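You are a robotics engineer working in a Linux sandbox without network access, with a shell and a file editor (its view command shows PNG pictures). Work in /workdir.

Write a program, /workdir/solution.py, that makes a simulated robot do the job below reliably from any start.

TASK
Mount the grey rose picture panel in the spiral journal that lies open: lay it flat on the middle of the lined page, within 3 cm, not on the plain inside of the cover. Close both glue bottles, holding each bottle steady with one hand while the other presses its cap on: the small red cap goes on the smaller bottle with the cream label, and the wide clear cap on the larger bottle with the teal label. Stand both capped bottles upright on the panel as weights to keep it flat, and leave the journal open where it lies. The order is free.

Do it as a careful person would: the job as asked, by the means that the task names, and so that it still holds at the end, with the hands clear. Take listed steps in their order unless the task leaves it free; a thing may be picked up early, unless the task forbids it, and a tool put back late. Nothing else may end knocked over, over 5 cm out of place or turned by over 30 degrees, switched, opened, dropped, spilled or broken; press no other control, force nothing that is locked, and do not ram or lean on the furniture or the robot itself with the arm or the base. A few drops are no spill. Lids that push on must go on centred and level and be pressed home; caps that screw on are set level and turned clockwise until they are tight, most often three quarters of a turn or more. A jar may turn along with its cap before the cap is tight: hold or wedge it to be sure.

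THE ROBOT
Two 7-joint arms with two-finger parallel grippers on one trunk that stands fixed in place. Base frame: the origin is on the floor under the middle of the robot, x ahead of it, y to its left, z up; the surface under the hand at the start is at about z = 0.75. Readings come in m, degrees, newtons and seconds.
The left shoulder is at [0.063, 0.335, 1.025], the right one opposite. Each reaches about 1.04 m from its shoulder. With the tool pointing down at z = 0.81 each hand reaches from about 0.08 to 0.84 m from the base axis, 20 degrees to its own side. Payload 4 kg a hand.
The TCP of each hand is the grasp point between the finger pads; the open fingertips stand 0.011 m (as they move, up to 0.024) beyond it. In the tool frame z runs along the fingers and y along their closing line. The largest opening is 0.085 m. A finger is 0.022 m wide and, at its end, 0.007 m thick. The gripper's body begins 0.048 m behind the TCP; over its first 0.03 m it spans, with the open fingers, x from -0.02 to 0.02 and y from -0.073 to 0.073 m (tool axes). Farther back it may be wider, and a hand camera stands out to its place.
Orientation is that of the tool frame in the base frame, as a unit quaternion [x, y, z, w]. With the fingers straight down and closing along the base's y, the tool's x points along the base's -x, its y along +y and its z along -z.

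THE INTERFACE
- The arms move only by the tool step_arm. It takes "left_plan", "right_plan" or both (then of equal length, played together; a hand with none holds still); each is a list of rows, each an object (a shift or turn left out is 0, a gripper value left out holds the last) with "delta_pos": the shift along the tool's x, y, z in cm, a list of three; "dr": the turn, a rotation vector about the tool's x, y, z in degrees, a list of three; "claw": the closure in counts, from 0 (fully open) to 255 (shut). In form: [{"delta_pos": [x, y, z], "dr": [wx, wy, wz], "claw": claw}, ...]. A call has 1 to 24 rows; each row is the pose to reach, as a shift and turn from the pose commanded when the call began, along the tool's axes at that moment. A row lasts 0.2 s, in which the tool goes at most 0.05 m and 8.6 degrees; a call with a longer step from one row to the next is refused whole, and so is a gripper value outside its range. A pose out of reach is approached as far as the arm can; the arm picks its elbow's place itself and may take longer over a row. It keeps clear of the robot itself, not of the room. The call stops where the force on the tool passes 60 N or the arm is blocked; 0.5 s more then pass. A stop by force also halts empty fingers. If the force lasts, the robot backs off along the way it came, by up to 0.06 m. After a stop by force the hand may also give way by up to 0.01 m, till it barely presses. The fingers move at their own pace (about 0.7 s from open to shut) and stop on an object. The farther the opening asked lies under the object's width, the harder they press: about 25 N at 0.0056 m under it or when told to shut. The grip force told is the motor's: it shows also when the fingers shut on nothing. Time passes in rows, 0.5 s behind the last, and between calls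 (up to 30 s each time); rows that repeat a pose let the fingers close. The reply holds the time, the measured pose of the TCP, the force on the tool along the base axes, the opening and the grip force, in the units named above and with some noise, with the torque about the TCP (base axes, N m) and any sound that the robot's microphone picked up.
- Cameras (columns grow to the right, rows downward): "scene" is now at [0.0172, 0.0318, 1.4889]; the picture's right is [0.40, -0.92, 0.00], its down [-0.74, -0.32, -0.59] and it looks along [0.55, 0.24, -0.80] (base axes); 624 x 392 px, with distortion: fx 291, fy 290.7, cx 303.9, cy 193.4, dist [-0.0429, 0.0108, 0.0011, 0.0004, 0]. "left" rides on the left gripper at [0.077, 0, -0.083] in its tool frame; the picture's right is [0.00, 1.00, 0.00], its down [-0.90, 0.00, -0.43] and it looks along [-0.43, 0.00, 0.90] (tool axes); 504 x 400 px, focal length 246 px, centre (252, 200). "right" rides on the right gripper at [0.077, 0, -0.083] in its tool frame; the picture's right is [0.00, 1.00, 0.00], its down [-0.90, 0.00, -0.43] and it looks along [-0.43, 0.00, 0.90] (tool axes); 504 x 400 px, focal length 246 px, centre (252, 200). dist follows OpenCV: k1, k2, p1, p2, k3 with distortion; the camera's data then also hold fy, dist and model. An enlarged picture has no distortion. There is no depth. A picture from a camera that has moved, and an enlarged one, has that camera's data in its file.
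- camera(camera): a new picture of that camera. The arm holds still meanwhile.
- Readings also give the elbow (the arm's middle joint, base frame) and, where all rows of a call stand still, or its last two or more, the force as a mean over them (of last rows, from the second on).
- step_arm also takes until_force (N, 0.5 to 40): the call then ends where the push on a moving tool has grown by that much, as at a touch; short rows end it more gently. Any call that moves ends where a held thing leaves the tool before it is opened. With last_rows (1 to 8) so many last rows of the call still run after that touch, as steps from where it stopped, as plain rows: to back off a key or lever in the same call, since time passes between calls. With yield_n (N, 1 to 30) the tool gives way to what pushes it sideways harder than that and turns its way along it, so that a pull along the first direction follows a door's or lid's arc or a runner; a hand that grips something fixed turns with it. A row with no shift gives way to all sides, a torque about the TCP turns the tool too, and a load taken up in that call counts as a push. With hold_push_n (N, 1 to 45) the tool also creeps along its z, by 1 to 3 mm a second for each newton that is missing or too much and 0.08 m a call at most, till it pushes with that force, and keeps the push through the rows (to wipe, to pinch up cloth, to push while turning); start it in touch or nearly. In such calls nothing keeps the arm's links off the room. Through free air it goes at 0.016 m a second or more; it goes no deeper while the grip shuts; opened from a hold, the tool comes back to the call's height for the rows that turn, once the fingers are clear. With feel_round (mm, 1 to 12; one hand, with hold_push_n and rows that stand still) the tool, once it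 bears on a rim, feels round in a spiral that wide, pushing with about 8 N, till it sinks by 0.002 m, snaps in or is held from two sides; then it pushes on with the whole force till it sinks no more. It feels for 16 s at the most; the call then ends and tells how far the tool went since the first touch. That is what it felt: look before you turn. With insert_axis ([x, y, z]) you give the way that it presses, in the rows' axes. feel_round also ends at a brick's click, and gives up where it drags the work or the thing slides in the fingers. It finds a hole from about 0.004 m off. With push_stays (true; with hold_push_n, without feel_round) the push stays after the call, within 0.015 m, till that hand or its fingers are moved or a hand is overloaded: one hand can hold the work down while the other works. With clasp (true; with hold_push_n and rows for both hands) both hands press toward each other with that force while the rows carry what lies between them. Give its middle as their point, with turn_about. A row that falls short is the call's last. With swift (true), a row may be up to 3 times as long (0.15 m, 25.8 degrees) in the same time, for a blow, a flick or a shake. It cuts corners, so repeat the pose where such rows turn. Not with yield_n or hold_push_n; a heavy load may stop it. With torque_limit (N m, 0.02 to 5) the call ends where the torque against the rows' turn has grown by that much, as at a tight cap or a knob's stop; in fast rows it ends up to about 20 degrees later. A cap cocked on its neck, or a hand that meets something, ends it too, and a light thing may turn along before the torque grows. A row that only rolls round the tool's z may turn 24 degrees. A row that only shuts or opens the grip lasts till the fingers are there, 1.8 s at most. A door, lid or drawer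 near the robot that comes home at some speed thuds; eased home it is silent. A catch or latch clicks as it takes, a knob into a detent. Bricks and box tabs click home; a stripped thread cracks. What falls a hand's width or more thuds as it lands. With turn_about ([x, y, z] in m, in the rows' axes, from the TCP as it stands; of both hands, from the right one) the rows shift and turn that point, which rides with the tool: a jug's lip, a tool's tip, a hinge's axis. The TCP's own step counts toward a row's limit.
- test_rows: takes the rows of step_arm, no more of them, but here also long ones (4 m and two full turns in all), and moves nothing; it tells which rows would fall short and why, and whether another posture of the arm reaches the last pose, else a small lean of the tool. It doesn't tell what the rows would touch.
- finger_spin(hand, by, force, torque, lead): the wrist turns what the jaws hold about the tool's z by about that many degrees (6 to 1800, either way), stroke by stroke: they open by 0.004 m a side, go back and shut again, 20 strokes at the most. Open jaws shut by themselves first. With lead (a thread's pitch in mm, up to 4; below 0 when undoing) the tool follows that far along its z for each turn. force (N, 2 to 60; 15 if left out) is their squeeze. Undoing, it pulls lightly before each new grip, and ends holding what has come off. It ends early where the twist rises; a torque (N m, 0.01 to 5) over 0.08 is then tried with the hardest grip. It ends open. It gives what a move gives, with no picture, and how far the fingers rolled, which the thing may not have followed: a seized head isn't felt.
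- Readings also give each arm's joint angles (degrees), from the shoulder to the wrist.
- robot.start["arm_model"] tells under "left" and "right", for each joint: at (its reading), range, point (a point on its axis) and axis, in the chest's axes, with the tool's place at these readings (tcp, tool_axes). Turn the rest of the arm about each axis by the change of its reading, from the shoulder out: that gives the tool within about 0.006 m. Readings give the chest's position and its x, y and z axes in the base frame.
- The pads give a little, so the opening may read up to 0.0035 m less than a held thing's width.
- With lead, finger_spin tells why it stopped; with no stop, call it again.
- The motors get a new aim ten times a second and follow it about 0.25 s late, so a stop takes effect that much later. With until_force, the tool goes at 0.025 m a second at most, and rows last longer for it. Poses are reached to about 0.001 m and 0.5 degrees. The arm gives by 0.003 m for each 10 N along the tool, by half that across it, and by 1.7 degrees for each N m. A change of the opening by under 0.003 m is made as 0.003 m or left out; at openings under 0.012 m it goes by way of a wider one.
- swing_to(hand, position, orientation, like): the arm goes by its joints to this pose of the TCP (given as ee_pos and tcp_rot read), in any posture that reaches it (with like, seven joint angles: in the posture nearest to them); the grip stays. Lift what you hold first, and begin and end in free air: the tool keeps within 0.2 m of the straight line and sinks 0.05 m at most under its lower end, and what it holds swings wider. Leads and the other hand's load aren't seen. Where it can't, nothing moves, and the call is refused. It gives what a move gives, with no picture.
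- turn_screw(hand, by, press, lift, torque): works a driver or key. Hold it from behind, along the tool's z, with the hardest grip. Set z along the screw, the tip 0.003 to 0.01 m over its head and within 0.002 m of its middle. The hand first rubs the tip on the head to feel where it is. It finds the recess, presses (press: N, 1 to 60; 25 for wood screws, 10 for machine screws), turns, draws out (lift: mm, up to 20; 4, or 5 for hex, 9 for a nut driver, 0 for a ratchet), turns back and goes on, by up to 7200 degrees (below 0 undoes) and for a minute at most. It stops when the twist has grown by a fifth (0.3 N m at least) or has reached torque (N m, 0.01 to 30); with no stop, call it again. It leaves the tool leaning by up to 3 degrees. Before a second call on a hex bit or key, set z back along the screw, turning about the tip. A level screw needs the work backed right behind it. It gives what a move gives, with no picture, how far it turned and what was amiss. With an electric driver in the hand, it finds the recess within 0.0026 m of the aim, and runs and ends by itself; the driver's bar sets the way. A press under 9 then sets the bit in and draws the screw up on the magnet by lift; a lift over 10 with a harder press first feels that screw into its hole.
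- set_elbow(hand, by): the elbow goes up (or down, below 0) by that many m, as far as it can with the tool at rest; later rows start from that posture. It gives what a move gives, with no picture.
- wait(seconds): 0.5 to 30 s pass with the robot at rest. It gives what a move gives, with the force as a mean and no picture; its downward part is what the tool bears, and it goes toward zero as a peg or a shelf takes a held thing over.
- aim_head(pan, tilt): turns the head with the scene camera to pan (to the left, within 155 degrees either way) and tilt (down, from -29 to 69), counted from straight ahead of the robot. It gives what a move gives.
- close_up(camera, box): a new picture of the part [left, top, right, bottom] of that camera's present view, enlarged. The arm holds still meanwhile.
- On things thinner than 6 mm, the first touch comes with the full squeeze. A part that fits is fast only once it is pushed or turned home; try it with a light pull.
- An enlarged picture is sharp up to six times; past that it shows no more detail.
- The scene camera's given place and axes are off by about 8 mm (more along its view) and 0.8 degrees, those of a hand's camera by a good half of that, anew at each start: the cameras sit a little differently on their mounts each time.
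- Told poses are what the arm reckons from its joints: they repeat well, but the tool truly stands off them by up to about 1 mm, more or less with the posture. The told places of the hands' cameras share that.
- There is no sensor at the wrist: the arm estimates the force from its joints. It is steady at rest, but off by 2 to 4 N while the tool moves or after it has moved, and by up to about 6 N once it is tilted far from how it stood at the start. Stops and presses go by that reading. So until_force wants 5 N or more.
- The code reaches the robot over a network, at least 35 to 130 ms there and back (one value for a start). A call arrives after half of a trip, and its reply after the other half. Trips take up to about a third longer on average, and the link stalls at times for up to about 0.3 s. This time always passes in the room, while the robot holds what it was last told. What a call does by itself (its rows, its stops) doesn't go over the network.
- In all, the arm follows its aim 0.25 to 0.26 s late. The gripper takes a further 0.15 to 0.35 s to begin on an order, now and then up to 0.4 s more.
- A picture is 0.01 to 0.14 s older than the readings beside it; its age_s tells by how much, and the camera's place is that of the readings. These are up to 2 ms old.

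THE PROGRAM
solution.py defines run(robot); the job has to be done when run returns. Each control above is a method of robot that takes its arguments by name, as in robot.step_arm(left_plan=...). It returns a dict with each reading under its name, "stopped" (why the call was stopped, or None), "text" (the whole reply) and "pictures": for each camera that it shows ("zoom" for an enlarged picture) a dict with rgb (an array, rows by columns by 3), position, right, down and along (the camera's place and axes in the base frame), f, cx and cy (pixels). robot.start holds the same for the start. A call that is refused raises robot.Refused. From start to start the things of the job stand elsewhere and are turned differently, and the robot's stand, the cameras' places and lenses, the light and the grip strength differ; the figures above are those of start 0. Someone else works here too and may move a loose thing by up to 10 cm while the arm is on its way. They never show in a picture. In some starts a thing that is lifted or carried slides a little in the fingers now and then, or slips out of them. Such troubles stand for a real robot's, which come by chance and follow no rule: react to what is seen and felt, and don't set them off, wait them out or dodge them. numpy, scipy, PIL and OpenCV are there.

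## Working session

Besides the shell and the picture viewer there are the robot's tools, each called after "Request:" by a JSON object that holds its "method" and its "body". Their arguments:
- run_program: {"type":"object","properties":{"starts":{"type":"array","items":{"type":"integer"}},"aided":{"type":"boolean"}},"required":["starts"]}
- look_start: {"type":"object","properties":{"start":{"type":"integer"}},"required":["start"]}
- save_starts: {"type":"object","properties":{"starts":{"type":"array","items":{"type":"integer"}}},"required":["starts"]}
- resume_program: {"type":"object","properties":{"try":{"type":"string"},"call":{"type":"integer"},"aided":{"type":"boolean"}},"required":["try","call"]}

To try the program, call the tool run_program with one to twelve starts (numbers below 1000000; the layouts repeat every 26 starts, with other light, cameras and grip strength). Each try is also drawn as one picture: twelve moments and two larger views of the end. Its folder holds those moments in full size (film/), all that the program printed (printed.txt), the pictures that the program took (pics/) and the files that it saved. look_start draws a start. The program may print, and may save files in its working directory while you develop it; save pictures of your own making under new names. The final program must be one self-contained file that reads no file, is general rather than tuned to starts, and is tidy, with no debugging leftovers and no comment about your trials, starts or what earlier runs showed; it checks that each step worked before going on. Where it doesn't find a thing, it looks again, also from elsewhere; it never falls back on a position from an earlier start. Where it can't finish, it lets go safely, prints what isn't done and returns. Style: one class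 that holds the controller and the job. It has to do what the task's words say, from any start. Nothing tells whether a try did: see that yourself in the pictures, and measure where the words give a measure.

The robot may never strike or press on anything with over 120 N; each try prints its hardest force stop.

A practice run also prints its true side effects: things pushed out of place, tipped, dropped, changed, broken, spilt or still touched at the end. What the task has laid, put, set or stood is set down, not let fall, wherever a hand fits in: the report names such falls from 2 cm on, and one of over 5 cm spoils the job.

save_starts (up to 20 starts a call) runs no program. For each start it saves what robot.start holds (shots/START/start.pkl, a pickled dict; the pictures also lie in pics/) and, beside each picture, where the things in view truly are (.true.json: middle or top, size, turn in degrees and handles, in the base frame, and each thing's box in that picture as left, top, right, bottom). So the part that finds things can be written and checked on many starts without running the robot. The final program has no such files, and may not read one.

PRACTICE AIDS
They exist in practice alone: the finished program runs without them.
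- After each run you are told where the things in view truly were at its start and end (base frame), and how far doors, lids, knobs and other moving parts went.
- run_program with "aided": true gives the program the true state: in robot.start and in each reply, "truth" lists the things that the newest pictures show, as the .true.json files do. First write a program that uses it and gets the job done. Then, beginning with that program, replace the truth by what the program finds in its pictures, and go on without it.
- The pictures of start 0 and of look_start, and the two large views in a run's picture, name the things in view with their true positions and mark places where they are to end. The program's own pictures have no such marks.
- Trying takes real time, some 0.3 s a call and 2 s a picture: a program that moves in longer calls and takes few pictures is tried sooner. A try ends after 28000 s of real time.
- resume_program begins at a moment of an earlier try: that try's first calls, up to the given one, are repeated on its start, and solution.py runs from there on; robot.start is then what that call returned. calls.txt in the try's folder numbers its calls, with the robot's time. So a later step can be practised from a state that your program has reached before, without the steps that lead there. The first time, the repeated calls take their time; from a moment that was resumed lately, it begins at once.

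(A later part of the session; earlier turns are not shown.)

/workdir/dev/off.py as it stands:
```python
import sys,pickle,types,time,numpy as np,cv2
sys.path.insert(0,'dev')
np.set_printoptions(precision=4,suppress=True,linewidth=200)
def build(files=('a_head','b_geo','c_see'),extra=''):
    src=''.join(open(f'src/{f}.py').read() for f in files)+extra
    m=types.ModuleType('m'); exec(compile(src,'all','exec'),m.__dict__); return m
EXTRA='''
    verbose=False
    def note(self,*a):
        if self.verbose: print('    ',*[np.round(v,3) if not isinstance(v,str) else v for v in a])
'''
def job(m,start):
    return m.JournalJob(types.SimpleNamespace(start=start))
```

```bash
cd /workdir && ls && wc -l src/* && cat src/c_see.py
```

```text
dev
final_036.py
pics
runs
shots
solution.py
src
src_018
src_019
src_022
src_026
src_029
src_035
start0
v
   80 src/a_head.py
  335 src/b_geo.py
  523 src/c_see.py
  662 src/d_job.py
 1600 total
    # ------------------------------------------------------------------ pictures

    def view(self, hand, picture):
        """A hand camera's picture with its true pose, and with the hand itself blanked out."""
        told = np.column_stack([picture['right'], picture['down'], picture['along']])
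        turn = told @ CAMERA_AXES.T
        tool = (picture['position'] - turn @ CAMERA_AT, turn)
        eye, axes = self.chain(tool, self.mount[hand])
        rgb = cv2.GaussianBlur(np.asarray(picture['rgb'], np.float32), (0, 0), 0.7)
        view = {'hand': hand, 'eye': eye, 'axes': axes, 'f': picture['f'], 'tool': tool, 'whole': rgb,
                'centre': np.array([picture['cx'], picture['cy']])}
        half = self.gap(hand) / 2
        tip = self.fingertip(2 * half) - 0.002
        hidden = np.zeros(rgb.shape[:2], np.uint8)
        parts = [list(product((0.0, 0.034), (-0.045, 0.045), (-0.037, -0.075)))]
        for side in (-1, 1):
            pad = (side * (half - 0.0005), side * (half + 0.012))
            parts.append(list(product((-0.012, 0.012), pad, (tip, tip - 0.04))))
            parts.append(list(product((-0.015, 0.015), pad, (tip - 0.032,)))
                         + list(product((-0.02, 0.02), (side * 0.012, side * 0.078), (-0.062,)))
                         + list(product((-0.015, 0.015), (side * (0.05 + 0.6 * half),), (tip - 0.048,))))
        for part in parts:
            corners = self.project(view, tool[0] + np.array(part) @ turn.T)
            cv2.fillConvexPoly(hidden, cv2.convexHull(corners.astype(np.int32)), 1)
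        view['rgb'] = np.where(hidden[..., None] > 0, np.float32(np.nan), rgb)
        return view

    def look(self, hand, at=None, size=None):
        """Takes a picture; with a point and a size, an enlarged one of that much around the point."""
        if at is None:
            return self.view(hand, self.call('camera', camera=hand)['pictures'][hand])
        f, centre, (height, width) = self.lens[hand]
        eye, axes = self.chain(self.pose(hand), self.mount[hand])
        middle = self.project({'eye': eye, 'axes': axes, 'f': f, 'centre': centre}, at)
        half = np.clip(size / 2 * f / np.linalg.norm(at - eye), 36, height / 2)
        half = half * np.array([width / height, 1])
        middle = np.clip(middle, half, [width, height] - half)
        box = [int(v) for v in (*(middle - half), *(middle + half))]
        return self.view(hand, self.call('close_up', camera=hand, box=box)['pictures']['zoom'])

    @staticmethod
    def project(view, points):
        seen = (np.asarray(points) - view['eye']) @ view['axes']
        return view['centre'] + view['f'] * seen[..., :2] / np.maximum(seen[..., 2:], 1e-3)

    def probe(self, view, points):
        """The colours that a view shows at points in space; NaN where it shows nothing."""
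        pixels = (self.project(view, points) - 0.5).astype(np.float32).reshape(-1, 2)
        padded = np.resize(np.clip(pixels, -9, 9999), (len(pixels) // 1024 + 1, 1024, 2))
        colours = cv2.remap(view['rgb'], padded, None, cv2.INTER_LINEAR,
                            borderMode=cv2.BORDER_CONSTANT, borderValue=(np.nan,) * 3)
        return colours.reshape(-1, 3)[:len(pixels)].reshape(np.shape(points))

    @staticmethod
    def grid(xs, ys, z):
        return np.stack(np.broadcast_arrays(xs[:, None], ys[None, :], z), -1)

    @staticmethod
    def mean(values, axis=None, least=1, empty=0.0):
        """Mean of the values that were seen, or `empty` where there are fewer than `least`."""
        count = np.isfinite(values).sum(axis)
        return np.where(count >= least, np.nansum(values, axis) / np.maximum(count, 1), empty)

    @staticmethod
    def tone(colours, kind):
        """One number for each colour, high for that kind of colour."""
        r, g, b = np.moveaxis(colours, -1, 0)
        if kind == 'pale':
            return b
        if kind == 'light':
            return g
        if kind == 'red':
            return np.maximum(r - g - np.abs(g - b), 0)
        if kind == 'redness':
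            return 255 * np.maximum(r - g - np.abs(g - b), 0) / (r + 20)
        if kind == 'teal':
            return (np.minimum(g, b) - r) / (g + 20)
        if kind == 'green':
            return (g - np.maximum(r, b)) / (g + 20)
        wood = (g > 0.48 * r) & (g < 0.82 * r) & (b < 0.72 * g) & (r > 25)
        return np.where(np.isnan(r), np.nan, wood)

    def contrast(self, view, inner, outer, kind):
        a, b = (self.tone(self.probe(view, points), kind) for points in (inner, outer))
        return (a - b) / (a + b + 20)

    # ------------------------------------------------------------------ shapes and their fit

    def outline(self, name, eye, spacing=0.0015):
        """Points and outward normals of a round thing's outline from an eye, in its own frame."""
        heights, radii = self.profile(name)
        facing = np.arctan2(eye[1], eye[0])
        points, tangents = [], []

        def ring(height, radius, angle):
            return np.stack(np.broadcast_arrays(radius * np.cos(angle), radius * np.sin(angle), height), -1)

        for height, radius in zip(heights, radii):
            angles = facing + np.linspace(0, 2 * np.pi, 2 * int(np.pi * radius / spacing) + 4, endpoint=False)
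            points.append(ring(height, radius, angles))
            tangents.append(ring(0.0, 1.0, angles + np.pi / 2))
        for h0, h1, r0, r1 in zip(heights, heights[1:], radii, radii[1:]):
            slope = (r1 - r0) / (h1 - h0)
            cosine = (r0 + slope * (eye[2] - h0)) / max(np.hypot(*eye[:2]), 1e-6)
            along = np.arange(h0 + spacing / 2, h1, spacing)
            for side in (-1, 1) if abs(cosine) < 1 else ():
                angle = facing + side * np.arccos(cosine)
                points.append(ring(along, r0 + slope * (along - h0), angle))
                tangents.append(ring(np.ones_like(along), slope, angle))
        points = np.vstack(points)
        rays = self.unit(points - eye)
        normals = self.unit(np.cross(np.vstack(tangents), rays))
        normals *= np.sign(np.sum(normals * (points - [0, 0, 1] * points), 1) + 1e-12)[:, None]
        depth = np.linspace(-1, 1, 161)[:, None] * heights[-1]
        beside = (points + 0.0003 * normals)[:, None] + depth * rays[:, None]
        covered = np.hypot(beside[..., 0], beside[..., 1]) < np.interp(beside[..., 2], heights, radii, 0, 0)
        shown = ~covered.any(1)
        if name == 'paper bottle' and name in self.capped:   # its red cap is not pale like the rest
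            shown &= points[:, 2] <= SEAT_HEIGHT[name]
        return points[shown], normals[shown]

    @staticmethod
    def frame_edges(half, sides=range(4), share=0.85):
        """Points and outward normals along sides (+x, +y, -x, -y) of a flat rectangle."""
        points, normals = [], []
        for side in sides:
            normal = np.roll([1.0, 0.0], side % 2) * (1 if side < 2 else -1)
            for t in np.linspace(-share, share, 20):
                points.append([*((normal + t * normal[::-1]) * half), 0.0])
                normals.append([*normal, 0.0])
        return np.array(points), np.array(normals)

    def fit(self, views, edges, pose, spread, kind, reaches, noise=1.0, slack=0.0003):
        """Moves a pose until the edges of its shape lie on edges in the pictures.

        edges(eye) gives points and normals in the shape's frame; the tone falls along the normals.
        spread is the doubt in the shift and the turn, noise that in the pictures and slack that in the shape.
        Returns the pose and the share of edges met.
        """
        spread = np.maximum(spread, 1e-7)

        def placed(x):
            return pose[0] + x[:3], Rotation.from_rotvec(x[3:]).as_matrix() @ pose[1]

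        def misses(x):
            origin, turn = placed(x)
            return np.concatenate([np.sum((self.project(view, origin + local @ turn.T) - found) * across, 1)
                                   for view, local, found, across in targets])

        x = np.zeros(6)
        for reach in reaches:
            origin, turn = placed(x)
            steps = np.linspace(-reach, reach, 25)
            targets, shown = [], 0
            for view in views:
                local, normals = edges(turn.T @ (view['eye'] - origin))
                lines = origin + (local[:, None] + steps[:, None] * normals[:, None]) @ turn.T
                tones = self.tone(self.probe(view, lines), kind)
                seen = np.isfinite(tones).all(1)
                if not seen.any():
                    continue
                local, lines, tones = local[seen], lines[seen], tones[seen]
                fall = np.maximum(-np.gradient(cv2.blur(tones, (3, 1)), axis=1), 0)
                peak = np.argmax(fall * (1 - 0.6 * (steps / reach) ** 2), 1)
                rows = np.arange(len(peak))
                weight = np.maximum(fall - 0.5 * fall[rows, peak, None], 0) + 1e-9
                weight *= np.abs(np.arange(25) - peak[:, None]) <= 5
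                pixels = self.project(view, lines)
                found = np.sum(weight[..., None] * pixels, 1) / weight.sum(1)[:, None]
                before, after = tones[rows, np.maximum(peak - 6, 0)], tones[rows, np.minimum(peak + 6, 24)]
                real = (before - after) / (before + after + 20) > 0.03
                span = pixels[:, -1] - pixels[:, 0]
                tolerance = noise * max(0.7, slack * view['f'] / np.linalg.norm(view['eye'] - origin))
                targets.append((view, local[real], found[real], self.unit(span)[real] / tolerance))
                shown += len(local)
            if sum(len(target[1]) for target in targets) < 12:
                return pose, 0.0
            x = least_squares(lambda v: np.r_[misses(v), v / spread], x, x_scale=spread, loss='soft_l1').x
        return placed(x), np.sum(np.abs(misses(x)) < 1.5) / shown

    def fit_round(self, views, name, pose, doubt, reaches):
        """Fits a bottle or cap, which may shift over the desk and, where it lies, turn on it."""
        kind = 'red' if name == 'red cap' else 'pale'
        spacing = self.profile(name)[0][-1] / 50
        spread = np.array([doubt, doubt, 0, 0, 0, 0 if self.upright(pose) else 0.25])
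        return self.fit(views, lambda eye: self.outline(name, eye, spacing), pose, spread, kind, reaches,
                        slack=0.0006 if name in CAP_OF else 0.0003)

    def calibrate(self, hand, picture):
        """Finds how a camera sits on its mount from the grey sides of the open finger pads."""
        view = self.view(hand, picture)
        view['rgb'] = view['whole']
        self.lens[hand] = (view['f'], view['centre'], view['rgb'].shape[:2])
        corners = np.array([[0.0444, -0.0268], [0.0443, 0.0079], [0.0496, 0.0079], [0.0497, -0.0268]])
        borders = [(0, 1, 0.06, 0.94, 16, (-1, 0)), (3, 2, 0.06, 0.7, 12, (1, 0)), (0, 3, 0.2, 0.8, 8, (0, -1))]
        points, normals, groups = [], [], []
        for side, (group, (a, b, first, last, count, normal)) in product((-1, 1), enumerate(borders)):
            for t in np.linspace(first, last, count):
                y, z = corners[a] + t * (corners[b] - corners[a])
                points.append([0.011, side * y, z] - CAMERA_AT)
                normals.append([0, side * normal[0], normal[1]])
                groups.append(group)
        points, normals, groups, turn = np.array(points), np.array(normals, float), np.array(groups), view['tool'][1]
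        shifts = np.array(list(product(np.arange(-0.018, 0.0181, 0.0012), repeat=3)))
        spots = view['eye'] + (shifts[:, None] + points[::2]) @ turn.T
        step = 0.0012 * normals[::2] @ turn.T
        contrast = np.clip(self.contrast(view, spots - step, spots + step, 'light'), -0.15, 0.25)
        best = shifts[np.argmax(sum(self.mean(contrast[:, groups[::2] == k], 1) for k in range(3)))]
        (origin, fitted), share = self.fit([view], lambda eye: (points, normals), (view['eye'] + turn @ best, turn),
                                           np.repeat([0.004, 0.004], 3), 'light', (0.002, 0.0012, 0.0012))
        if share > 0.6:
            self.mount[hand] = (CAMERA_AT + fitted.T @ (view['eye'] - origin), fitted.T @ turn @ CAMERA_AXES)
        return share > 0.6

    # ------------------------------------------------------------------ finding things

    def area(self, step, z, near=None, within=0.14):
        """A grid over the desk's part that the arms reach, or around a point."""
        low, high = (self.desk, (1.0, 0.56)) if near is None else (near[:2] - within, near[:2] + within)
        return self.grid(np.arange(low[0], high[0], step), np.arange(low[1], high[1], step), z)

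    @staticmethod
    def peaks(spots, scores, count, apart):
        """The best spots, each some way from the better ones."""
        scores, chosen = np.array(scores, float), []
        while len(chosen) < count and len(scores) and scores.max() > 0:
            chosen.append(int(np.argmax(scores)))
            scores[np.linalg.norm(spots - spots[chosen[-1]], axis=1) < apart] = 0
        return chosen

    def outline_score(self, views, name, feet, width):
        """How well a pale round thing that stood at each of the feet would stand out in the views."""
        scores = np.full((len(views), len(feet)), np.nan)
        cells = np.unique(np.floor(feet / 0.05), axis=0, return_inverse=True)[1].ravel()
        for (k, view), cell in product(enumerate(views), np.unique(cells)):
            here = feet[cells == cell]
            if np.isnan(self.probe(view, here + 0.01 * UP)).all():
                continue
            points, normals = self.outline(name, view['eye'] - here.mean(0), 0.005)
            spots = here[:, None] + points
            contrast = self.contrast(view, spots - width * normals, spots + width * normals, 'pale')
            scores[k, cells == cell] = self.mean(np.clip(contrast, -0.1, 0.25) * 4, 1, 0.6 * len(points), np.nan)
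        return np.nansum(scores, 0) / np.maximum(np.isfinite(scores).sum(0), min(len(views), 1.6))

    def tones(self, views, points, kind):
        """Each view's tone at points; brightness is counted in units of the red of that view's wood."""
        scales = [self.exposure(view) if kind in ('pale', 'red') else 1 for view in views]
        return np.array([self.tone(self.probe(view, points), kind) / scale for view, scale in zip(views, scales)])

    def shows(self, views, points, kind):
        """The mean tone at points over the views that show them."""
        return self.mean(self.tones(views, points, kind), 0, empty=np.nan)

    def exposure(self, view):
        if 'exposure' not in view:
            colours = view['rgb'][::4, ::4].reshape(-1, 3)
            wood = colours[self.tone(colours, 'wood') == 1]
            view['exposure'] = np.clip(np.median(wood[:, 0]), 55, 140) if len(wood) > 200 else 95.0
< truncated lines 280-314 >
... turn + middle * UP, -1, 0)
            beyond = np.maximum(-along, along - heights[-1])
            outside = np.maximum(np.abs(across) - np.interp(along, heights, radii), beyond)
            scores.append(self.stand_out(pale, outside, 5 * step).ravel())
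        spots, found = spots.reshape(-1, 3), []
        scores = np.array(scores) * (np.linalg.norm(spots - SHOULDER[HAND_FOR[name]], axis=1) < 0.98)
        for k, about in product(self.peaks(spots, scores.max(0), 10, 0.025), (0, 18)):
            turn = turns[np.argmax(scores[:, k]) - about]
            found.append(self.settle(views, name, (spots[k] - middle * turn[:, 2], turn), 0.003))
            self.note('toppled', name, found[-1][0][0], found[-1][0][1][:, 2], scores[:, k].max(), found[-1][1])
        pose, quality = max(found, key=lambda pair: pair[1], default=(None, 0))
        return pose if quality > 0.65 else None

    def find_bottle(self, views, name, near=None):
        """The pose of an upright bottle, told from other things by its outline, its solid body and its label."""
        top, radius = np.array([PROFILES[name][-1][0], PROFILES[name][1][1]]) / 1000
        feet = self.area(0.003, TABLE, near).reshape(-1, 3)
        feet = feet[self.off_journal(feet) > 0]
        for share in (0.55, 0.7):
            feet = feet[self.shows(views, feet + share * top * UP, 'pale') > 0.5]
        feet = feet[self.shows(views, feet + 0.75 * top * UP, 'wood') < 0.2]
        body = np.array([self.turned(UP, angle) @ [0.75 * radius, 0, 0.62 * top] for angle in range(0, 360, 30)])
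        best, best_score = None, 0.32 if near is None else 0.2
        for pose, score in self.candidates(views, name, feet, 0.003):
            label, shoulder = (self.teal_share(views, name, pose, band) for band in ((0.11, 0.35), (0.6, 0.78)))
            labelled = (label > 0.25) == (name == 'tacky bottle') and shoulder < 0.25
            solid = self.mean(self.tones(views, pose[0] + body, 'wood'), empty=1.0) < 0.12
            self.note('bottle', name, pose[0], score, labelled, solid)
            if labelled and solid and score > best_score:
                best, best_score = pose, score
        return best

    def find_on_journal(self, views, name):
        """The pose of a capped bottle that stands on the journal, where only its coloured part stands out."""
        kind, least, bottom, top, radius = MARK[name]
        feet = self.area(0.002, PAGE + 0.001, self.page[0] + PAGE_HALF[1] * self.page[1][:, 1], 0.18)
        feet = feet[self.off_journal(feet) < 0]
        inside = list(product((-0.7, 0, 0.7), np.linspace(bottom + 0.003, top - 0.003, 4)))
        outside = [*product((-1, 1), (bottom, top)), (0, bottom - 0.006), (0, top + 0.006)]
        scores = []
        for view in views:
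            facing = self.unit((view['eye'] - feet) * [1, 1, 0])
            across = np.cross(UP, facing)
            points = [radius * (side * across + np.sqrt(1 - side ** 2) * facing) + z * UP for side, z in inside]
            points += [(radius + 0.004) * side * across + radius * (not side) * facing + z * UP for side, z in outside]
            tones = self.tone(self.probe(view, feet + np.array(points)), kind)
            steep = self.unit(view['eye'] - feet)[:, 2] > np.cos(np.radians(14))
            coloured = np.where(np.isnan(tones) | steep, np.nan, tones > least)
            scores.append(coloured[:len(inside)].mean(0) - 0.5 * coloured[len(inside):].mean(0))
        scores = np.nansum(scores, 0) / np.maximum(np.isfinite(scores).sum(0), min(len(views), 1.4))
        self.note('on journal', name, scores.max())
        return (feet[scores >= scores.max() - 0.03].mean(0), np.eye(3)) if scores.max() > 0.22 else None

    def teal_share(self, views, name, pose, band):
        """How much of a bottle looks teal, where it faces the cameras, between two shares of its height."""
        heights, radii = self.profile(name)
        levels = np.linspace(*band, 8)[:, None] * PROFILES[name][-1][0] / 1000
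        radius, tones = np.interp(levels, heights, radii), []
        for view in views:
            toward = pose[1].T @ (view['eye'] - pose[0])
            angles = np.arctan2(toward[1], toward[0]) + np.radians(np.arange(-50, 51, 10))
            wall = np.stack(np.broadcast_arrays(radius * np.cos(angles), radius * np.sin(angles), levels), -1)
            tones.append(self.tone(self.probe(view, pose[0] + wall @ pose[1].T), 'teal'))
        return float(self.mean(np.where(np.isnan(tones), np.nan, np.array(tones) > 0.04)))

    def find_clear_cap(self, views, near=None):
        """The pose of the clear cap where it stands on its mouth."""
        feet = self.area(0.002, TABLE, near).reshape(-1, 3)
        pale = self.shows(views, feet + 0.016 * UP, 'pale')
        feet = feet[(pale > 0.45) & (pale < 1.7) & (np.linalg.norm(feet - SHOULDER['left'], axis=1) < 0.93)]
        around = [self.unit(np.array([x, y, 0.0])) for x, y in product((-1, 0, 1), repeat=2) if x or y]
        wood = self.shows(views, feet[:, None] + 0.034 * np.array(around), 'wood')
        found = self.candidates(views, 'clear cap', feet[self.mean(wood, 1) > 0.3], 0.002)
        pose, score = max(found, key=lambda pair: pair[1], default=(None, 0))
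        return pose if score > (0.54 if near is None else 0.4) else None

    def closer_clear_cap(self, pose):
        """Tells from enlarged pictures whether the clear cap stands on its mouth or lies on its skirt or its top."""
        middle = pose[0] + 0.012 * pose[1][:, 2]
        views = [self.look(hand, middle, 0.1) for hand in SIDE]
        self.checkpoint('clear', views)
        axes = [UP] + [self.tool(bearing, lean)[:, 2] for bearing, lean in product(range(0, 360, 45), (88, 65))]
        fits = [self.settle(views, 'clear cap', self.resting('clear cap', middle - 0.012 * axis, axis), 0.003)
                for axis in axes]
        return max(fits, key=lambda fit: fit[1])[0]

    def lying_red_cap(self, middle, way):
        """The pose of the red cap when it lies about a point with its tip that way."""
        way = self.unit(way * [1, 1, 0])
        return np.r_[(middle - 0.0126 * way)[:2], TABLE + 0.009], self.along(self.unit(way - 0.1 * UP))

    def red_blobs(self, view, near):
        """The middles and long axes of red patches on the desk that have a cap's size and show whole."""
        step = 0.001
        spots = self.area(step, TABLE + 0.008, near)
        redness = self.tone(self.probe(view, spots), 'redness')
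        _, labels, stats, _ = cv2.connectedComponentsWithStats((redness > 92).astype(np.uint8))
        cut = cv2.dilate(np.isnan(redness).astype(np.uint8), np.ones((5, 5), np.uint8)) > 0
        for label in np.flatnonzero(np.abs(stats[:, cv2.CC_STAT_AREA] * step ** 2 - 4.7e-4) < 3.3e-4):
            blob = spots[labels == label]
            _, sizes, axes = np.linalg.svd(blob - blob.mean(0), full_matrices=False)
            if 0.004 < sizes[0] / np.sqrt(len(blob)) < 0.0125 and not cut[labels == label].any():
                yield blob.mean(0), axes[0]

    def red_fill(self, view, pose):
        """How much more of the red cap's outline has red just inside it than just outside."""
        points, normals = self.outline('red cap', pose[1].T @ (view['eye'] - pose[0]))
        inner, outer = (self.tone(self.probe(view, pose[0] + (points + by * normals) @ pose[1].T), 'redness')
                        for by in (-0.0015, 0.003))
        return self.mean(np.where(np.isnan(inner + outer), np.nan, 1.0 * (inner > 75) - (outer > 92)), empty=np.nan)

    def find_red_cap(self, views, near=None):
        """The pose of the red cap's mouth, its z toward the tip, where it lies on its side or stands."""
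        best, best_score = None, 0.35
        for view in views:
            alike = [other for other in views if other['hand'] == view['hand']]
            for middle, way in self.red_blobs(view, near):
                ray = view['eye'] - middle
                standing = (middle + 0.005 * ray / ray[2] - 0.013 * UP, np.eye(3))
                for guess in (self.lying_red_cap(middle, way), self.lying_red_cap(middle, -way), standing):
                    pose, share = self.fit_round(alike, 'red cap', guess, 0.01, (0.004, 0.002, 0.0015))
                    score = share * self.mean(np.array([self.red_fill(other, pose) for other in alike]))
                    self.note('red', view['hand'], pose[0], pose[1][:, 2], share, score)
                    if score > best_score:
                        best, best_score = pose, score
        return best

    def closer_red_cap(self, pose):
        """Tells from an enlarged picture which end of the red cap is its mouth."""
        middle = pose[0] + 0.0126 * pose[1][:, 2]
        return self.find_red_cap([self.look('left', middle, 0.1)], middle) or pose

    def find_panel(self, views, near=None, level=TABLE):
        """The panel's pose, x along its length: a white band round a darker field with a pink rose."""
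        spots = self.area(0.003, level + 0.001, near)
        rose = cv2.blur(np.nan_to_num(self.shows(views, spots, 'red')), (7, 7))
        pale = cv2.blur(np.nan_to_num(self.shows(views, spots, 'pale')), (7, 7))
        centres = spots[(rose > 0.12) & (pale > 0.5) & ((self.off_journal(spots) < 0) == (level == PAGE))]
        band, normals = self.frame_edges((0.054, 0.0435))
        band, normals = band[::2], normals[::2]
        best, best_score = None, 0.3
        for yaw in np.arange(0, 180, 4) if len(centres) else ():
            turn = self.turned(UP, yaw)
            white = centres[:, None] + band @ turn.T
            contrast = self.mean(np.array([self.contrast(view, white, white - 0.012 * normals @ turn.T, 'light')
                                           for view in views]), 0, empty=np.nan)
            sides = self.mean(np.clip(contrast, -0.1, 0.3).reshape(len(centres), 4, -1) / 0.3, 2, 3)
            scores = np.sort(sides, 1)[:, :3].mean(1)
            if scores.max() > best_score:
                best, best_score = (centres[np.argmax(scores)], turn), scores.max()
        if best is None:
            return None
        inner, inward = self.frame_edges((0.051, 0.0405))
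        outer, outward = self.frame_edges((0.06, 0.051), (1, 3))
        edges = (np.vstack([inner, outer]), np.vstack([-inward, outward])) if level == TABLE else (inner, -inward)
        pose, share = self.fit(views, lambda eye: edges, best, np.array([0.01, 0.01, 0, 0, 0, 0.1]), 'light',
                               (0.005, 0.003), noise=2.0)
        self.note('panel', best[0], best_score, share)
        return pose if share > 0.6 else None

    def find_page(self, views):
        """The lined page's pose: that half of the open journal's white oblong which shows ruling.

        Where glare hides the ruling it is the right half, since a front cover opens to the left.
        """
        step = 0.006
        spots = self.area(step, PAGE, np.array([0.5, 0.1]), 0.6)
        pale = np.clip(np.nan_to_num(self.shows(views, spots, 'pale')), 0, 1.2).astype(np.float32)
        offsets = self.grid(*[np.arange(-35, 36) * step] * 2, 0.0)
        best, best_score = None, 0.5
        for yaw in range(0, 180, 3):
            turn = self.turned(UP, yaw)
            outside = np.max(np.abs(offsets @ turn)[..., :2] - [PAGE_HALF[0], 2 * PAGE_HALF[1]], -1)
            scores = self.stand_out(pale, outside, 0.02)
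            if scores.max() > best_score:
                best, best_score = (spots[np.unravel_index(np.argmax(scores), scores.shape)], turn), scores.max()
        if best is None:
            return None
        halves = [self.chain(best, ([0, -side * PAGE_HALF[1], 0], np.diag([side, side, 1]))) for side in (1, -1)]
        ruling = [max(self.ruling(view, half) for view in views) + 0.3 * half[1][1, 1] for half in halves]
        edges = self.frame_edges(PAGE_HALF, (0, 2, 3))
        pose, share = self.fit(views, lambda eye: edges, halves[np.argmax(ruling)],
                               np.array([0.02, 0.02, 0, 0, 0, 0.1]), 'pale', (0.016, 0.008, 0.004), noise=2.0)
        self.note('page', best_score, ruling, share)
        return pose if share > 0.5 else None

    def ruling(self, view, page):
        """How strongly a half of the journal shows fine lines that run toward the spiral."""
        local = self.grid(np.arange(-0.07, 0.07, 0.0004), np.arange(-0.045, 0.045, 0.002), 0.0)
        shade = self.mean(self.tone(self.probe(view, page[0] + local @ page[1].T), 'pale'), 1, empty=np.nan)
        shade = shade[np.isfinite(shade)].astype(np.float32)[None]
        return float(np.median(np.abs(shade - cv2.blur(shade, (25, 1))))) if shade.size > 200 else 0.0

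    def find_edge(self, views, start, way, length):
        """How far from a point on the desk its edge lies that way: the first long, straight change of colour."""
        across = np.arange(0, 0.5, 0.001)
        along = np.linspace(-length / 2, length / 2, 60)
        lines = start + across[:, None, None] * way + along[:, None] * np.cross(UP, way)
        change = []
        for view in views:
            colours = np.log(self.probe(view, lines) + 10)
            change.append(np.linalg.norm(colours[6:] - colours[:-6], axis=2))
        change = self.mean(np.array(change), 0, empty=np.nan)
        change = np.where(np.isfinite(change).sum(1) > 30, np.nanpercentile(
            np.where(np.isfinite(change).any(1)[:, None], change, 0), 35, axis=1), 0)
        first = np.flatnonzero(change > max(0.12, 3 * np.median(change[:100])))
        self.note('edge', np.median(change[:100]), change[first[0]:first[0] + 12].max() if len(first) else change.max())
        if not len(first):
            return None
        weight = change[first[0]:first[0] + 12]
        weight = np.maximum(weight - 0.6 * weight.max(), 0)
        return float(np.average(across[first[0] + 3:][:len(weight)], weights=weight))

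    def find_lamp(self, views):
        """The middle of the desk lamp's round green foot."""
        step = 0.005
        spots = self.area(step, TABLE + 0.01, np.array([0.6, 0.0]), 0.6)
        green = (np.nan_to_num(self.shows(views, spots, 'green')) > 0.03).astype(np.float32)
        disc = cv2.getStructuringElement(cv2.MORPH_ELLIPSE, (2 * round(0.085 / step) + 1,) * 2)
        scores = cv2.filter2D(green, -1, disc / disc.sum(), borderType=cv2.BORDER_CONSTANT)
        self.note('lamp', scores.max())
        return spots[np.unravel_index(np.argmax(scores), scores.shape)] if scores.max() > 0.3 else None

    def map_desk(self, views):
        """Notes for each cell of the desk how far it is from anything that is not bare wood."""
        spots = self.area(0.004, TABLE)
        wood = np.nan_to_num(self.shows(views, spots, 'wood')) > 0.3
        wood[0], wood[:, 0] = False, False
        wood = cv2.morphologyEx(wood.astype(np.uint8), cv2.MORPH_OPEN, np.ones((2, 2), np.uint8))
        self.bare = cv2.distanceTransform(wood, cv2.DIST_L2, 5) * 0.004
```

```bash
cd /workdir && cat dev/replay.py && cat /tmp/t4.py && cat /tmp/t5.py && cat dev/t_survey.py && cat dev/cp.py
```

```text
"""views of an unaided run from its saved pictures"""
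import sys; sys.path.insert(0,'dev')
from cp import *
def replay(run,first=4,count=6,m=None):
    m=m or build(('a_head','b_geo','c_see','d_job'))
    class J(m.JournalJob):
        verbose=True
        def note(s,*a):
            if s.verbose: print('    ',*[np.round(v,3) if not isinstance(v,(str,type(None),bool,np.bool_)) else v for v in a])
        def checkpoint(s,*a): pass
    j=J(types.SimpleNamespace(start={'left_finger_gap':0.0853,'right_finger_gap':0.0853}))
    j.cal={h:j.calibrate(h,vis.load(f'runs/{run}/pics/000_{h}.png')) for h in m.SIDE}
    F=[p for p in sorted(glob.glob(f'runs/{run}/pics/*.png')) if 'zoom' not in p and 'scene' not in p and int(p.split('/')[-1][:3])>=first][:count]
    return m,j,[j.view('left' if 'left' in p else 'right',vis.load(p)) for p in F]
import sys; sys.path.insert(0,'dev')
from replay import *
m,j,V=replay('036_start100',4,12); print(j.cal, {h:(1000*(j.mount[h][0]-m.CAMERA_AT)).round(1) for h in j.mount})
j.find_room(V[:6]); j.follow_page(V[:6]); print(j.desk,j.page[0])
for n in (6,12):
  for name in m.CAP_OF: print(n,name,j.find_bottle(V[:n],name))
import sys; sys.path.insert(0,'dev')
from replay import *
from multiprocessing import Pool
M=build(('a_head','b_geo','c_see','d_job'))
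def one(run):
    m,j,V=replay(run,4,6,M); j.verbose=False
    j.find_room(V); j.follow_page(V); out=[]
    if j.page is None: return run,None
    P=j.page[0]+j.grid(np.arange(-0.08,0.08,0.004),np.arange(-0.06,0.05,0.004),0.0)@j.page[1].T
    W=j.grid(np.arange(j.desk[0]+0.02,0.75,0.01),np.arange(j.desk[1]+0.02,j.page[0][1]-0.12,0.01),0.75)
    for h in m.SIDE:
        for pts in (P,W):
            c=np.vstack([j.probe(v,pts).reshape(-1,3) for v in V if v['hand']==h]); c=c[np.isfinite(c).all(1)]
            out+=list(np.median(c,0)) if len(c) else [np.nan]*3
    return run,np.array(out)
if __name__=='__main__':
    R=Pool(2).map(one,list(pickle.load(open('/tmp/best.pkl','rb')).values()))
    A=np.array([r[1] for r in R if r[1] is not None]); N=[r[0] for r in R if r[1] is not None]; pickle.dump((N,A),open('/tmp/col.pkl','wb'))
    print([r[0] for r in R if r[1] is None])
    for k,name in enumerate(('L page','L wood','R page','R wood')):
        c=A[:,3*k:3*k+3]; q=np.c_[c[:,1],c[:,0]/c[:,1],c[:,2]/c[:,1]]
        print(name,'g, r/g, b/g'); print(np.nanpercentile(q,[0,5,50,95,100],axis=0).T.round(2)); print('  s100',q[N.index('036_start100')].round(2))
"""all finders on saved surveys: t_survey.py 'glob' [names]"""
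import sys,re; sys.path.insert(0,'dev')
from cp import *
from multiprocessing import Pool
N={'panel':'rose picture panel','tacky bottle':'tacky glue bottle','paper bottle':'paper glue bottle','clear cap':'clear glue cap','red cap':'red nozzle cap'}
m=build(('a_head','b_geo','c_see','d_job'))
class J(m.JournalJob):
    def note(s,*a): s.notes.append(a)
    def checkpoint(s,*a): pass
def one(f):
    d=pickle.loads(zlib.decompress(open(f,'rb').read())); T=d['truth']
    j=J(types.SimpleNamespace(start=d['job']['state'])); j.__dict__.update(d['job']); j.notes=[]
    V=[dict(v,rgb=v['rgb'].astype(np.float32),hand=v.get('hand',['left','right'][k%2])) for k,v in enumerate(d['views'])]
    if j.desk is None: j.find_room(V)
    j.page=j.find_page(V) or j.page; out=[]
    j.capped={b for b,c in m.CAP_OF.items() if N[c] in T and T[N[c]]['centre'][2]>0.85}
    for name in (sys.argv[2].split(',') if len(sys.argv)>2 else N):
        if name in [m.CAP_OF[b] for b in j.capped]: continue
        j.notes=[]; t0=time.time(); p=j.find(name,V); t=T.get(N[name])
        c=None if p is None else p[0]+p[1][:,2]*(0 if name=='panel' else m.PROFILES[name][-1][0]/2000)
        if t is None and name=='red cap': t={'centre':np.r_[j.page[0][:2]+[0.404,-0.075],0.758]}
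        err=None if p is None or t is None else 1000*np.linalg.norm(c-t['centre'])
        out.append((name,err,t and t['centre'],c,j.notes,time.time()-t0))
    return f,len(V),out
if __name__=='__main__':
    F=[]
    for pat in sys.argv[1].split(','):
        for d in sorted(glob.glob('runs/'+pat+'*')): F+=sorted(glob.glob(d+'/cp_*survey.pkl'))[:4]
    R=Pool(2).map(one,F); pickle.dump(R,open('/tmp/survey.pkl','wb'))
    for name in N:
        E=[(f,n,o) for f,n,out in R for o in out if o[0]==name]
        if not E: continue
        e=[o[1] for f,n,o in E if o[1] is not None]
        print(name,len(E),'err',np.percentile(e,[50,90,100]).round(1),'cpu %.1f'%max(o[5] for f,n,o in E))
        for f,n,o in E:
            if o[1] is None or o[1]>8: print('   ',f[5:-11],n,o[1] and round(o[1]),o[2],o[3] if o[3] is None else o[3].round(3))
import sys; sys.path.insert(0,'dev')
from off import *
import zlib,glob,vis
def load(run,n):
    m=build(('a_head','b_geo','c_see','d_job'))
    class J(m.JournalJob):
        verbose=True
        def note(s,*a):
            if s.verbose: print('    ',*[np.round(v,3) if not isinstance(v,(str,type(None),bool,np.bool_)) else v for v in a])
        def checkpoint(s,*a): pass
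    d=pickle.loads(zlib.decompress(open(glob.glob(f'runs/{run}/cp_{n:03d}*.pkl')[0],'rb').read()))
    j=J(types.SimpleNamespace(start=d['job']['state'])); j.__dict__.update(d['job'])
    V=[dict(v,rgb=v['rgb'].astype(np.float32)) for v in d['views'] or []]
    return m,j,V,d['truth']
def pic(j,run,name,hand): return j.view(hand,vis.load(f'runs/{run}/pics/{name}'))
def draw(j,v,items,scale=2,crop=None):
    im=np.nan_to_num(v.get('whole',v['rgb']),nan=0).clip(0,255).astype(np.uint8)[...,::-1]
    im=cv2.resize(im,None,fx=scale,fy=scale,interpolation=cv2.INTER_CUBIC); allp=[]
    for (name,pose,col) in items:
        p=name if not isinstance(name,str) else j.outline(name,pose[1].T@(v['eye']-pose[0]),0.001)[0]
        for u in j.project(v,pose[0]+p@pose[1].T)*scale: cv2.circle(im,(int(u[0]),int(u[1])),1,col,-1); allp.append(u)
    if crop:
        c=np.mean(allp,0).astype(int); x=int(np.clip(c[0]-crop//2,0,im.shape[1]-crop)); y=int(np.clip(c[1]-crop//2,0,im.shape[0]-crop)); im=im[y:y+crop,x:x+crop]
    return im
```

```bash
cd /workdir && sed -n 268,322p src/c_see.py && cat src/a_head.py
```

```text
        self.note('candidate', name, pose[0], pose[1][:, 2], shares)
        return pose, self.mean(np.array(shares)) ** 2

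    def candidates(self, views, name, feet, width):
        """The likeliest poses of a pale round thing that stands at one of the feet, each with its score."""
        scores = self.outline_score(views, name, feet, width) if len(feet) else []
        for k in self.peaks(feet, scores, 5, 7 * width):
            pose, quality = self.settle(views, name, (feet[k], np.eye(3)), width)
            yield pose, scores[k] * quality

    @staticmethod
    def stand_out(tones, outside, rim):
        """How much brighter than its rim a shape is at each cell of a map. outside is below 0 within the shape."""
        inner, around = outside < 0, (outside >= 0) & (outside < rim)
        return cv2.filter2D(tones, -1, inner / inner.sum() - around / around.sum(), borderType=cv2.BORDER_CONSTANT)

    def find_toppled(self, views, name):
        """The pose of a bottle or of the clear cap where it lies on its side on the desk."""
        heights, radii = self.profile(name)
        middle, step = 0.36 * heights[-1], radii.max() / 8
        spots = self.area(step, TABLE + radii.max())
        pale = np.clip(np.nan_to_num(np.fmin.reduce(self.tones(views, spots, 'pale'))), 0, 0.8).astype(np.float32)
        offsets = self.grid(*[np.arange(-42, 43) * step] * 2, 0.0)
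        turns, scores = [self.turned(UP, bearing) @ self.along([1, 0, 0]) for bearing in range(0, 360, 10)], []
        for turn in turns:
            _, across, along = np.moveaxis(offsets @ turn + middle * UP, -1, 0)
            beyond = np.maximum(-along, along - heights[-1])
            outside = np.maximum(np.abs(across) - np.interp(along, heights, radii), beyond)
            scores.append(self.stand_out(pale, outside, 5 * step).ravel())
        spots, found = spots.reshape(-1, 3), []
        scores = np.array(scores) * (np.linalg.norm(spots - SHOULDER[HAND_FOR[name]], axis=1) < 0.98)
        for k, about in product(self.peaks(spots, scores.max(0), 10, 0.025), (0, 18)):
            turn = turns[np.argmax(scores[:, k]) - about]
            found.append(self.settle(views, name, (spots[k] - middle * turn[:, 2], turn), 0.003))
            self.note('toppled', name, found[-1][0][0], found[-1][0][1][:, 2], scores[:, k].max(), found[-1][1])
        pose, quality = max(found, key=lambda pair: pair[1], default=(None, 0))
        return pose if quality > 0.65 else None

    def find_bottle(self, views, name, near=None):
        """The pose of an upright bottle, told from other things by its outline, its solid body and its label."""
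        top, radius = np.array([PROFILES[name][-1][0], PROFILES[name][1][1]]) / 1000
        feet = self.area(0.003, TABLE, near).reshape(-1, 3)
        feet = feet[self.off_journal(feet) > 0]
        for share in (0.55, 0.7):
            feet = feet[self.shows(views, feet + share * top * UP, 'pale') > 0.5]
        feet = feet[self.shows(views, feet + 0.75 * top * UP, 'wood') < 0.2]
        body = np.array([self.turned(UP, angle) @ [0.75 * radius, 0, 0.62 * top] for angle in range(0, 360, 30)])
        best, best_score = None, 0.32 if near is None else 0.2
        for pose, score in self.candidates(views, name, feet, 0.003):
            label, shoulder = (self.teal_share(views, name, pose, band) for band in ((0.11, 0.35), (0.6, 0.78)))
            labelled = (label > 0.25) == (name == 'tacky bottle') and shoulder < 0.25
            solid = self.mean(self.tones(views, pose[0] + body, 'wood'), empty=1.0) < 0.12
            self.note('bottle', name, pose[0], score, labelled, solid)
            if labelled and solid and score > best_score:
                best, best_score = pose, score
"""Lays the rose panel on the journal's lined page, caps both glue bottles and stands them on it."""
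from contextlib import contextmanager
from itertools import product

import cv2
import numpy as np
from scipy.optimize import least_squares
from scipy.spatial.distance import cdist
from scipy.spatial.transform import Rotation

UP = np.array([0.0, 0.0, 1.0])
TABLE = 0.75
PAGE = TABLE + 0.016
CLUTTER = TABLE + 0.014           # flat odds and ends on the desk stay below this
CRUISE = TABLE + 0.18             # all but the lamp stays below this
PAGE_HALF = (0.0985, 0.0735)      # along the spiral, and toward it
PANEL_HALF = (0.070, 0.053)

# Round things as (height over the foot or mouth, radius) in mm.
PROFILES = {
    'tacky bottle': [(0, 20), (2, 21.2), (87.5, 21.2), (97.5, 18.3), (103.5, 12), (117.6, 12),
                     (117.7, 3.8), (131, 1.7)],
    'paper bottle': [(0, 16), (2, 17.2), (69, 17.2), (76, 14.5), (81, 9.8), (91.6, 9.8),
                     (91.7, 3.7), (113, 1.2)],
    'clear cap': [(0, 15.3), (16.5, 14.7), (16.6, 8.1), (33.5, 6.9)],
    'red cap': [(0, 6.8), (7, 6.35), (17.5, 4.3), (23.5, 4.45), (28, 3.5)],
}
CAP_OF = {'tacky bottle': 'clear cap', 'paper bottle': 'red cap'}
HAND_FOR = {'tacky bottle': 'right', 'paper bottle': 'right', 'clear cap': 'left', 'red cap': 'left'}
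LEAST_GAP = {'panel': 0.0007, 'tacky bottle': 0.038, 'paper bottle': 0.029, 'clear cap': 0.010, 'red cap': 0.008}
OPENING = {'panel': 0.028, 'tacky bottle': 0.070, 'paper bottle': 0.062, 'clear cap': 0.046, 'red cap': 0.026}
HOLD_HEIGHT = {'tacky bottle': 0.066, 'paper bottle': 0.054}
SEAT_HEIGHT = {'tacky bottle': 0.103, 'paper bottle': 0.0916}   # of the cap's mouth, pressed home
# A capped bottle's coloured part: the colour, its least tone, and its bottom, top and radius.
MARK = {'tacky bottle': ('teal', 0.07, 0.011, 0.064, 0.021), 'paper bottle': ('redness', 100, 0.092, 0.119, 0.005)}
ANY_BEARING = range(-40, 135, 5)   # in which the right hand may point to hold a bottle
# Places for the bottles on the panel, the best first.
ON_PANEL = [(0.032, 0.019), (-0.032, -0.019), (-0.042, -0.026), (0.042, -0.026), (-0.042, 0.026), (0.042, 0.026)]

# The hand camera's nominal place and axes (right, down, along) in the tool frame.
CAMERA_AT = np.array([0.0769, 0.0, -0.0834])
CAMERA_AXES = np.array([[0, 1, 0], [-0.9026, 0, -0.4304], [-0.4304, 0, 0.9026]]).T
SIDE = {'left': 1, 'right': -1}
SHOULDER = {hand: np.array([0.061, 0.335 * side, 1.025]) for hand, side in SIDE.items()}
UPPER_ARM, FOREARM, WRIST = 0.4208, 0.3143, 0.3095
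POSTURES = {'down': [0, 30, 0, 90, 0, 60, 0], 'level': [0, 35, 0, 115, 0, -50, 0]}   # by how the fingers point

# Poses to look at the desk from, as the left hand's x, y and z and the fingers' lean.
HOME = (0.46, 0.40, 1.08, 0)
SWEEPS = [[(0.38, 0.22, 1.09, 0), (0.48, 0.22, 1.09, 18), (0.60, 0.22, 1.09, 32)],
          [(0.62, 0.14, 1.04, 22), (0.46, 0.15, 1.02, 10), (0.55, 0.34, 1.05, 18)]]
ROUNDS = 18   # of looking and acting; a job without troubles takes four


class JournalJob:
    """Controller and job.

    The job goes in rounds: look over the desk, do the next part that is still undone, let go. A step that
    did not work raises RuntimeError, and the next round starts from what the cameras show then.
    A pose is a pair (position, rotation matrix) in the base frame.
    """

    def __init__(self, robot):
        self.robot = robot
        self.state = robot.start
        self.mount = dict.fromkeys(SIDE, (CAMERA_AT, CAMERA_AXES))   # hand -> its camera's pose in the tool frame
        self.lens = {}        # hand -> its camera's focal length, centre and size
        self.things = {}      # name -> pose, for things that stand or lie free
        self.unseen = {}      # name -> last pose, for bottles that the latest look did not show
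        self.held = {}        # hand -> (name, pose in the tool frame)
        self.taken = {}       # hand -> its pose when its load last stood on something
        self.handled = set()  # names of all things that have been in the fingers
        self.capped = set()   # bottles whose cap has been brought over the nozzle
        self.closed = set()   # bottles whose cap is known to be pressed home
        self.weighted = False  # whether a bottle has been stood on the panel
        self.page = None      # pose of the lined page, y toward the spiral
        self.desk = None      # x of its front edge, y of its right edge
        self.bare = None      # for each cell of the desk, how far the nearest thing is
        self.lamp = None
```

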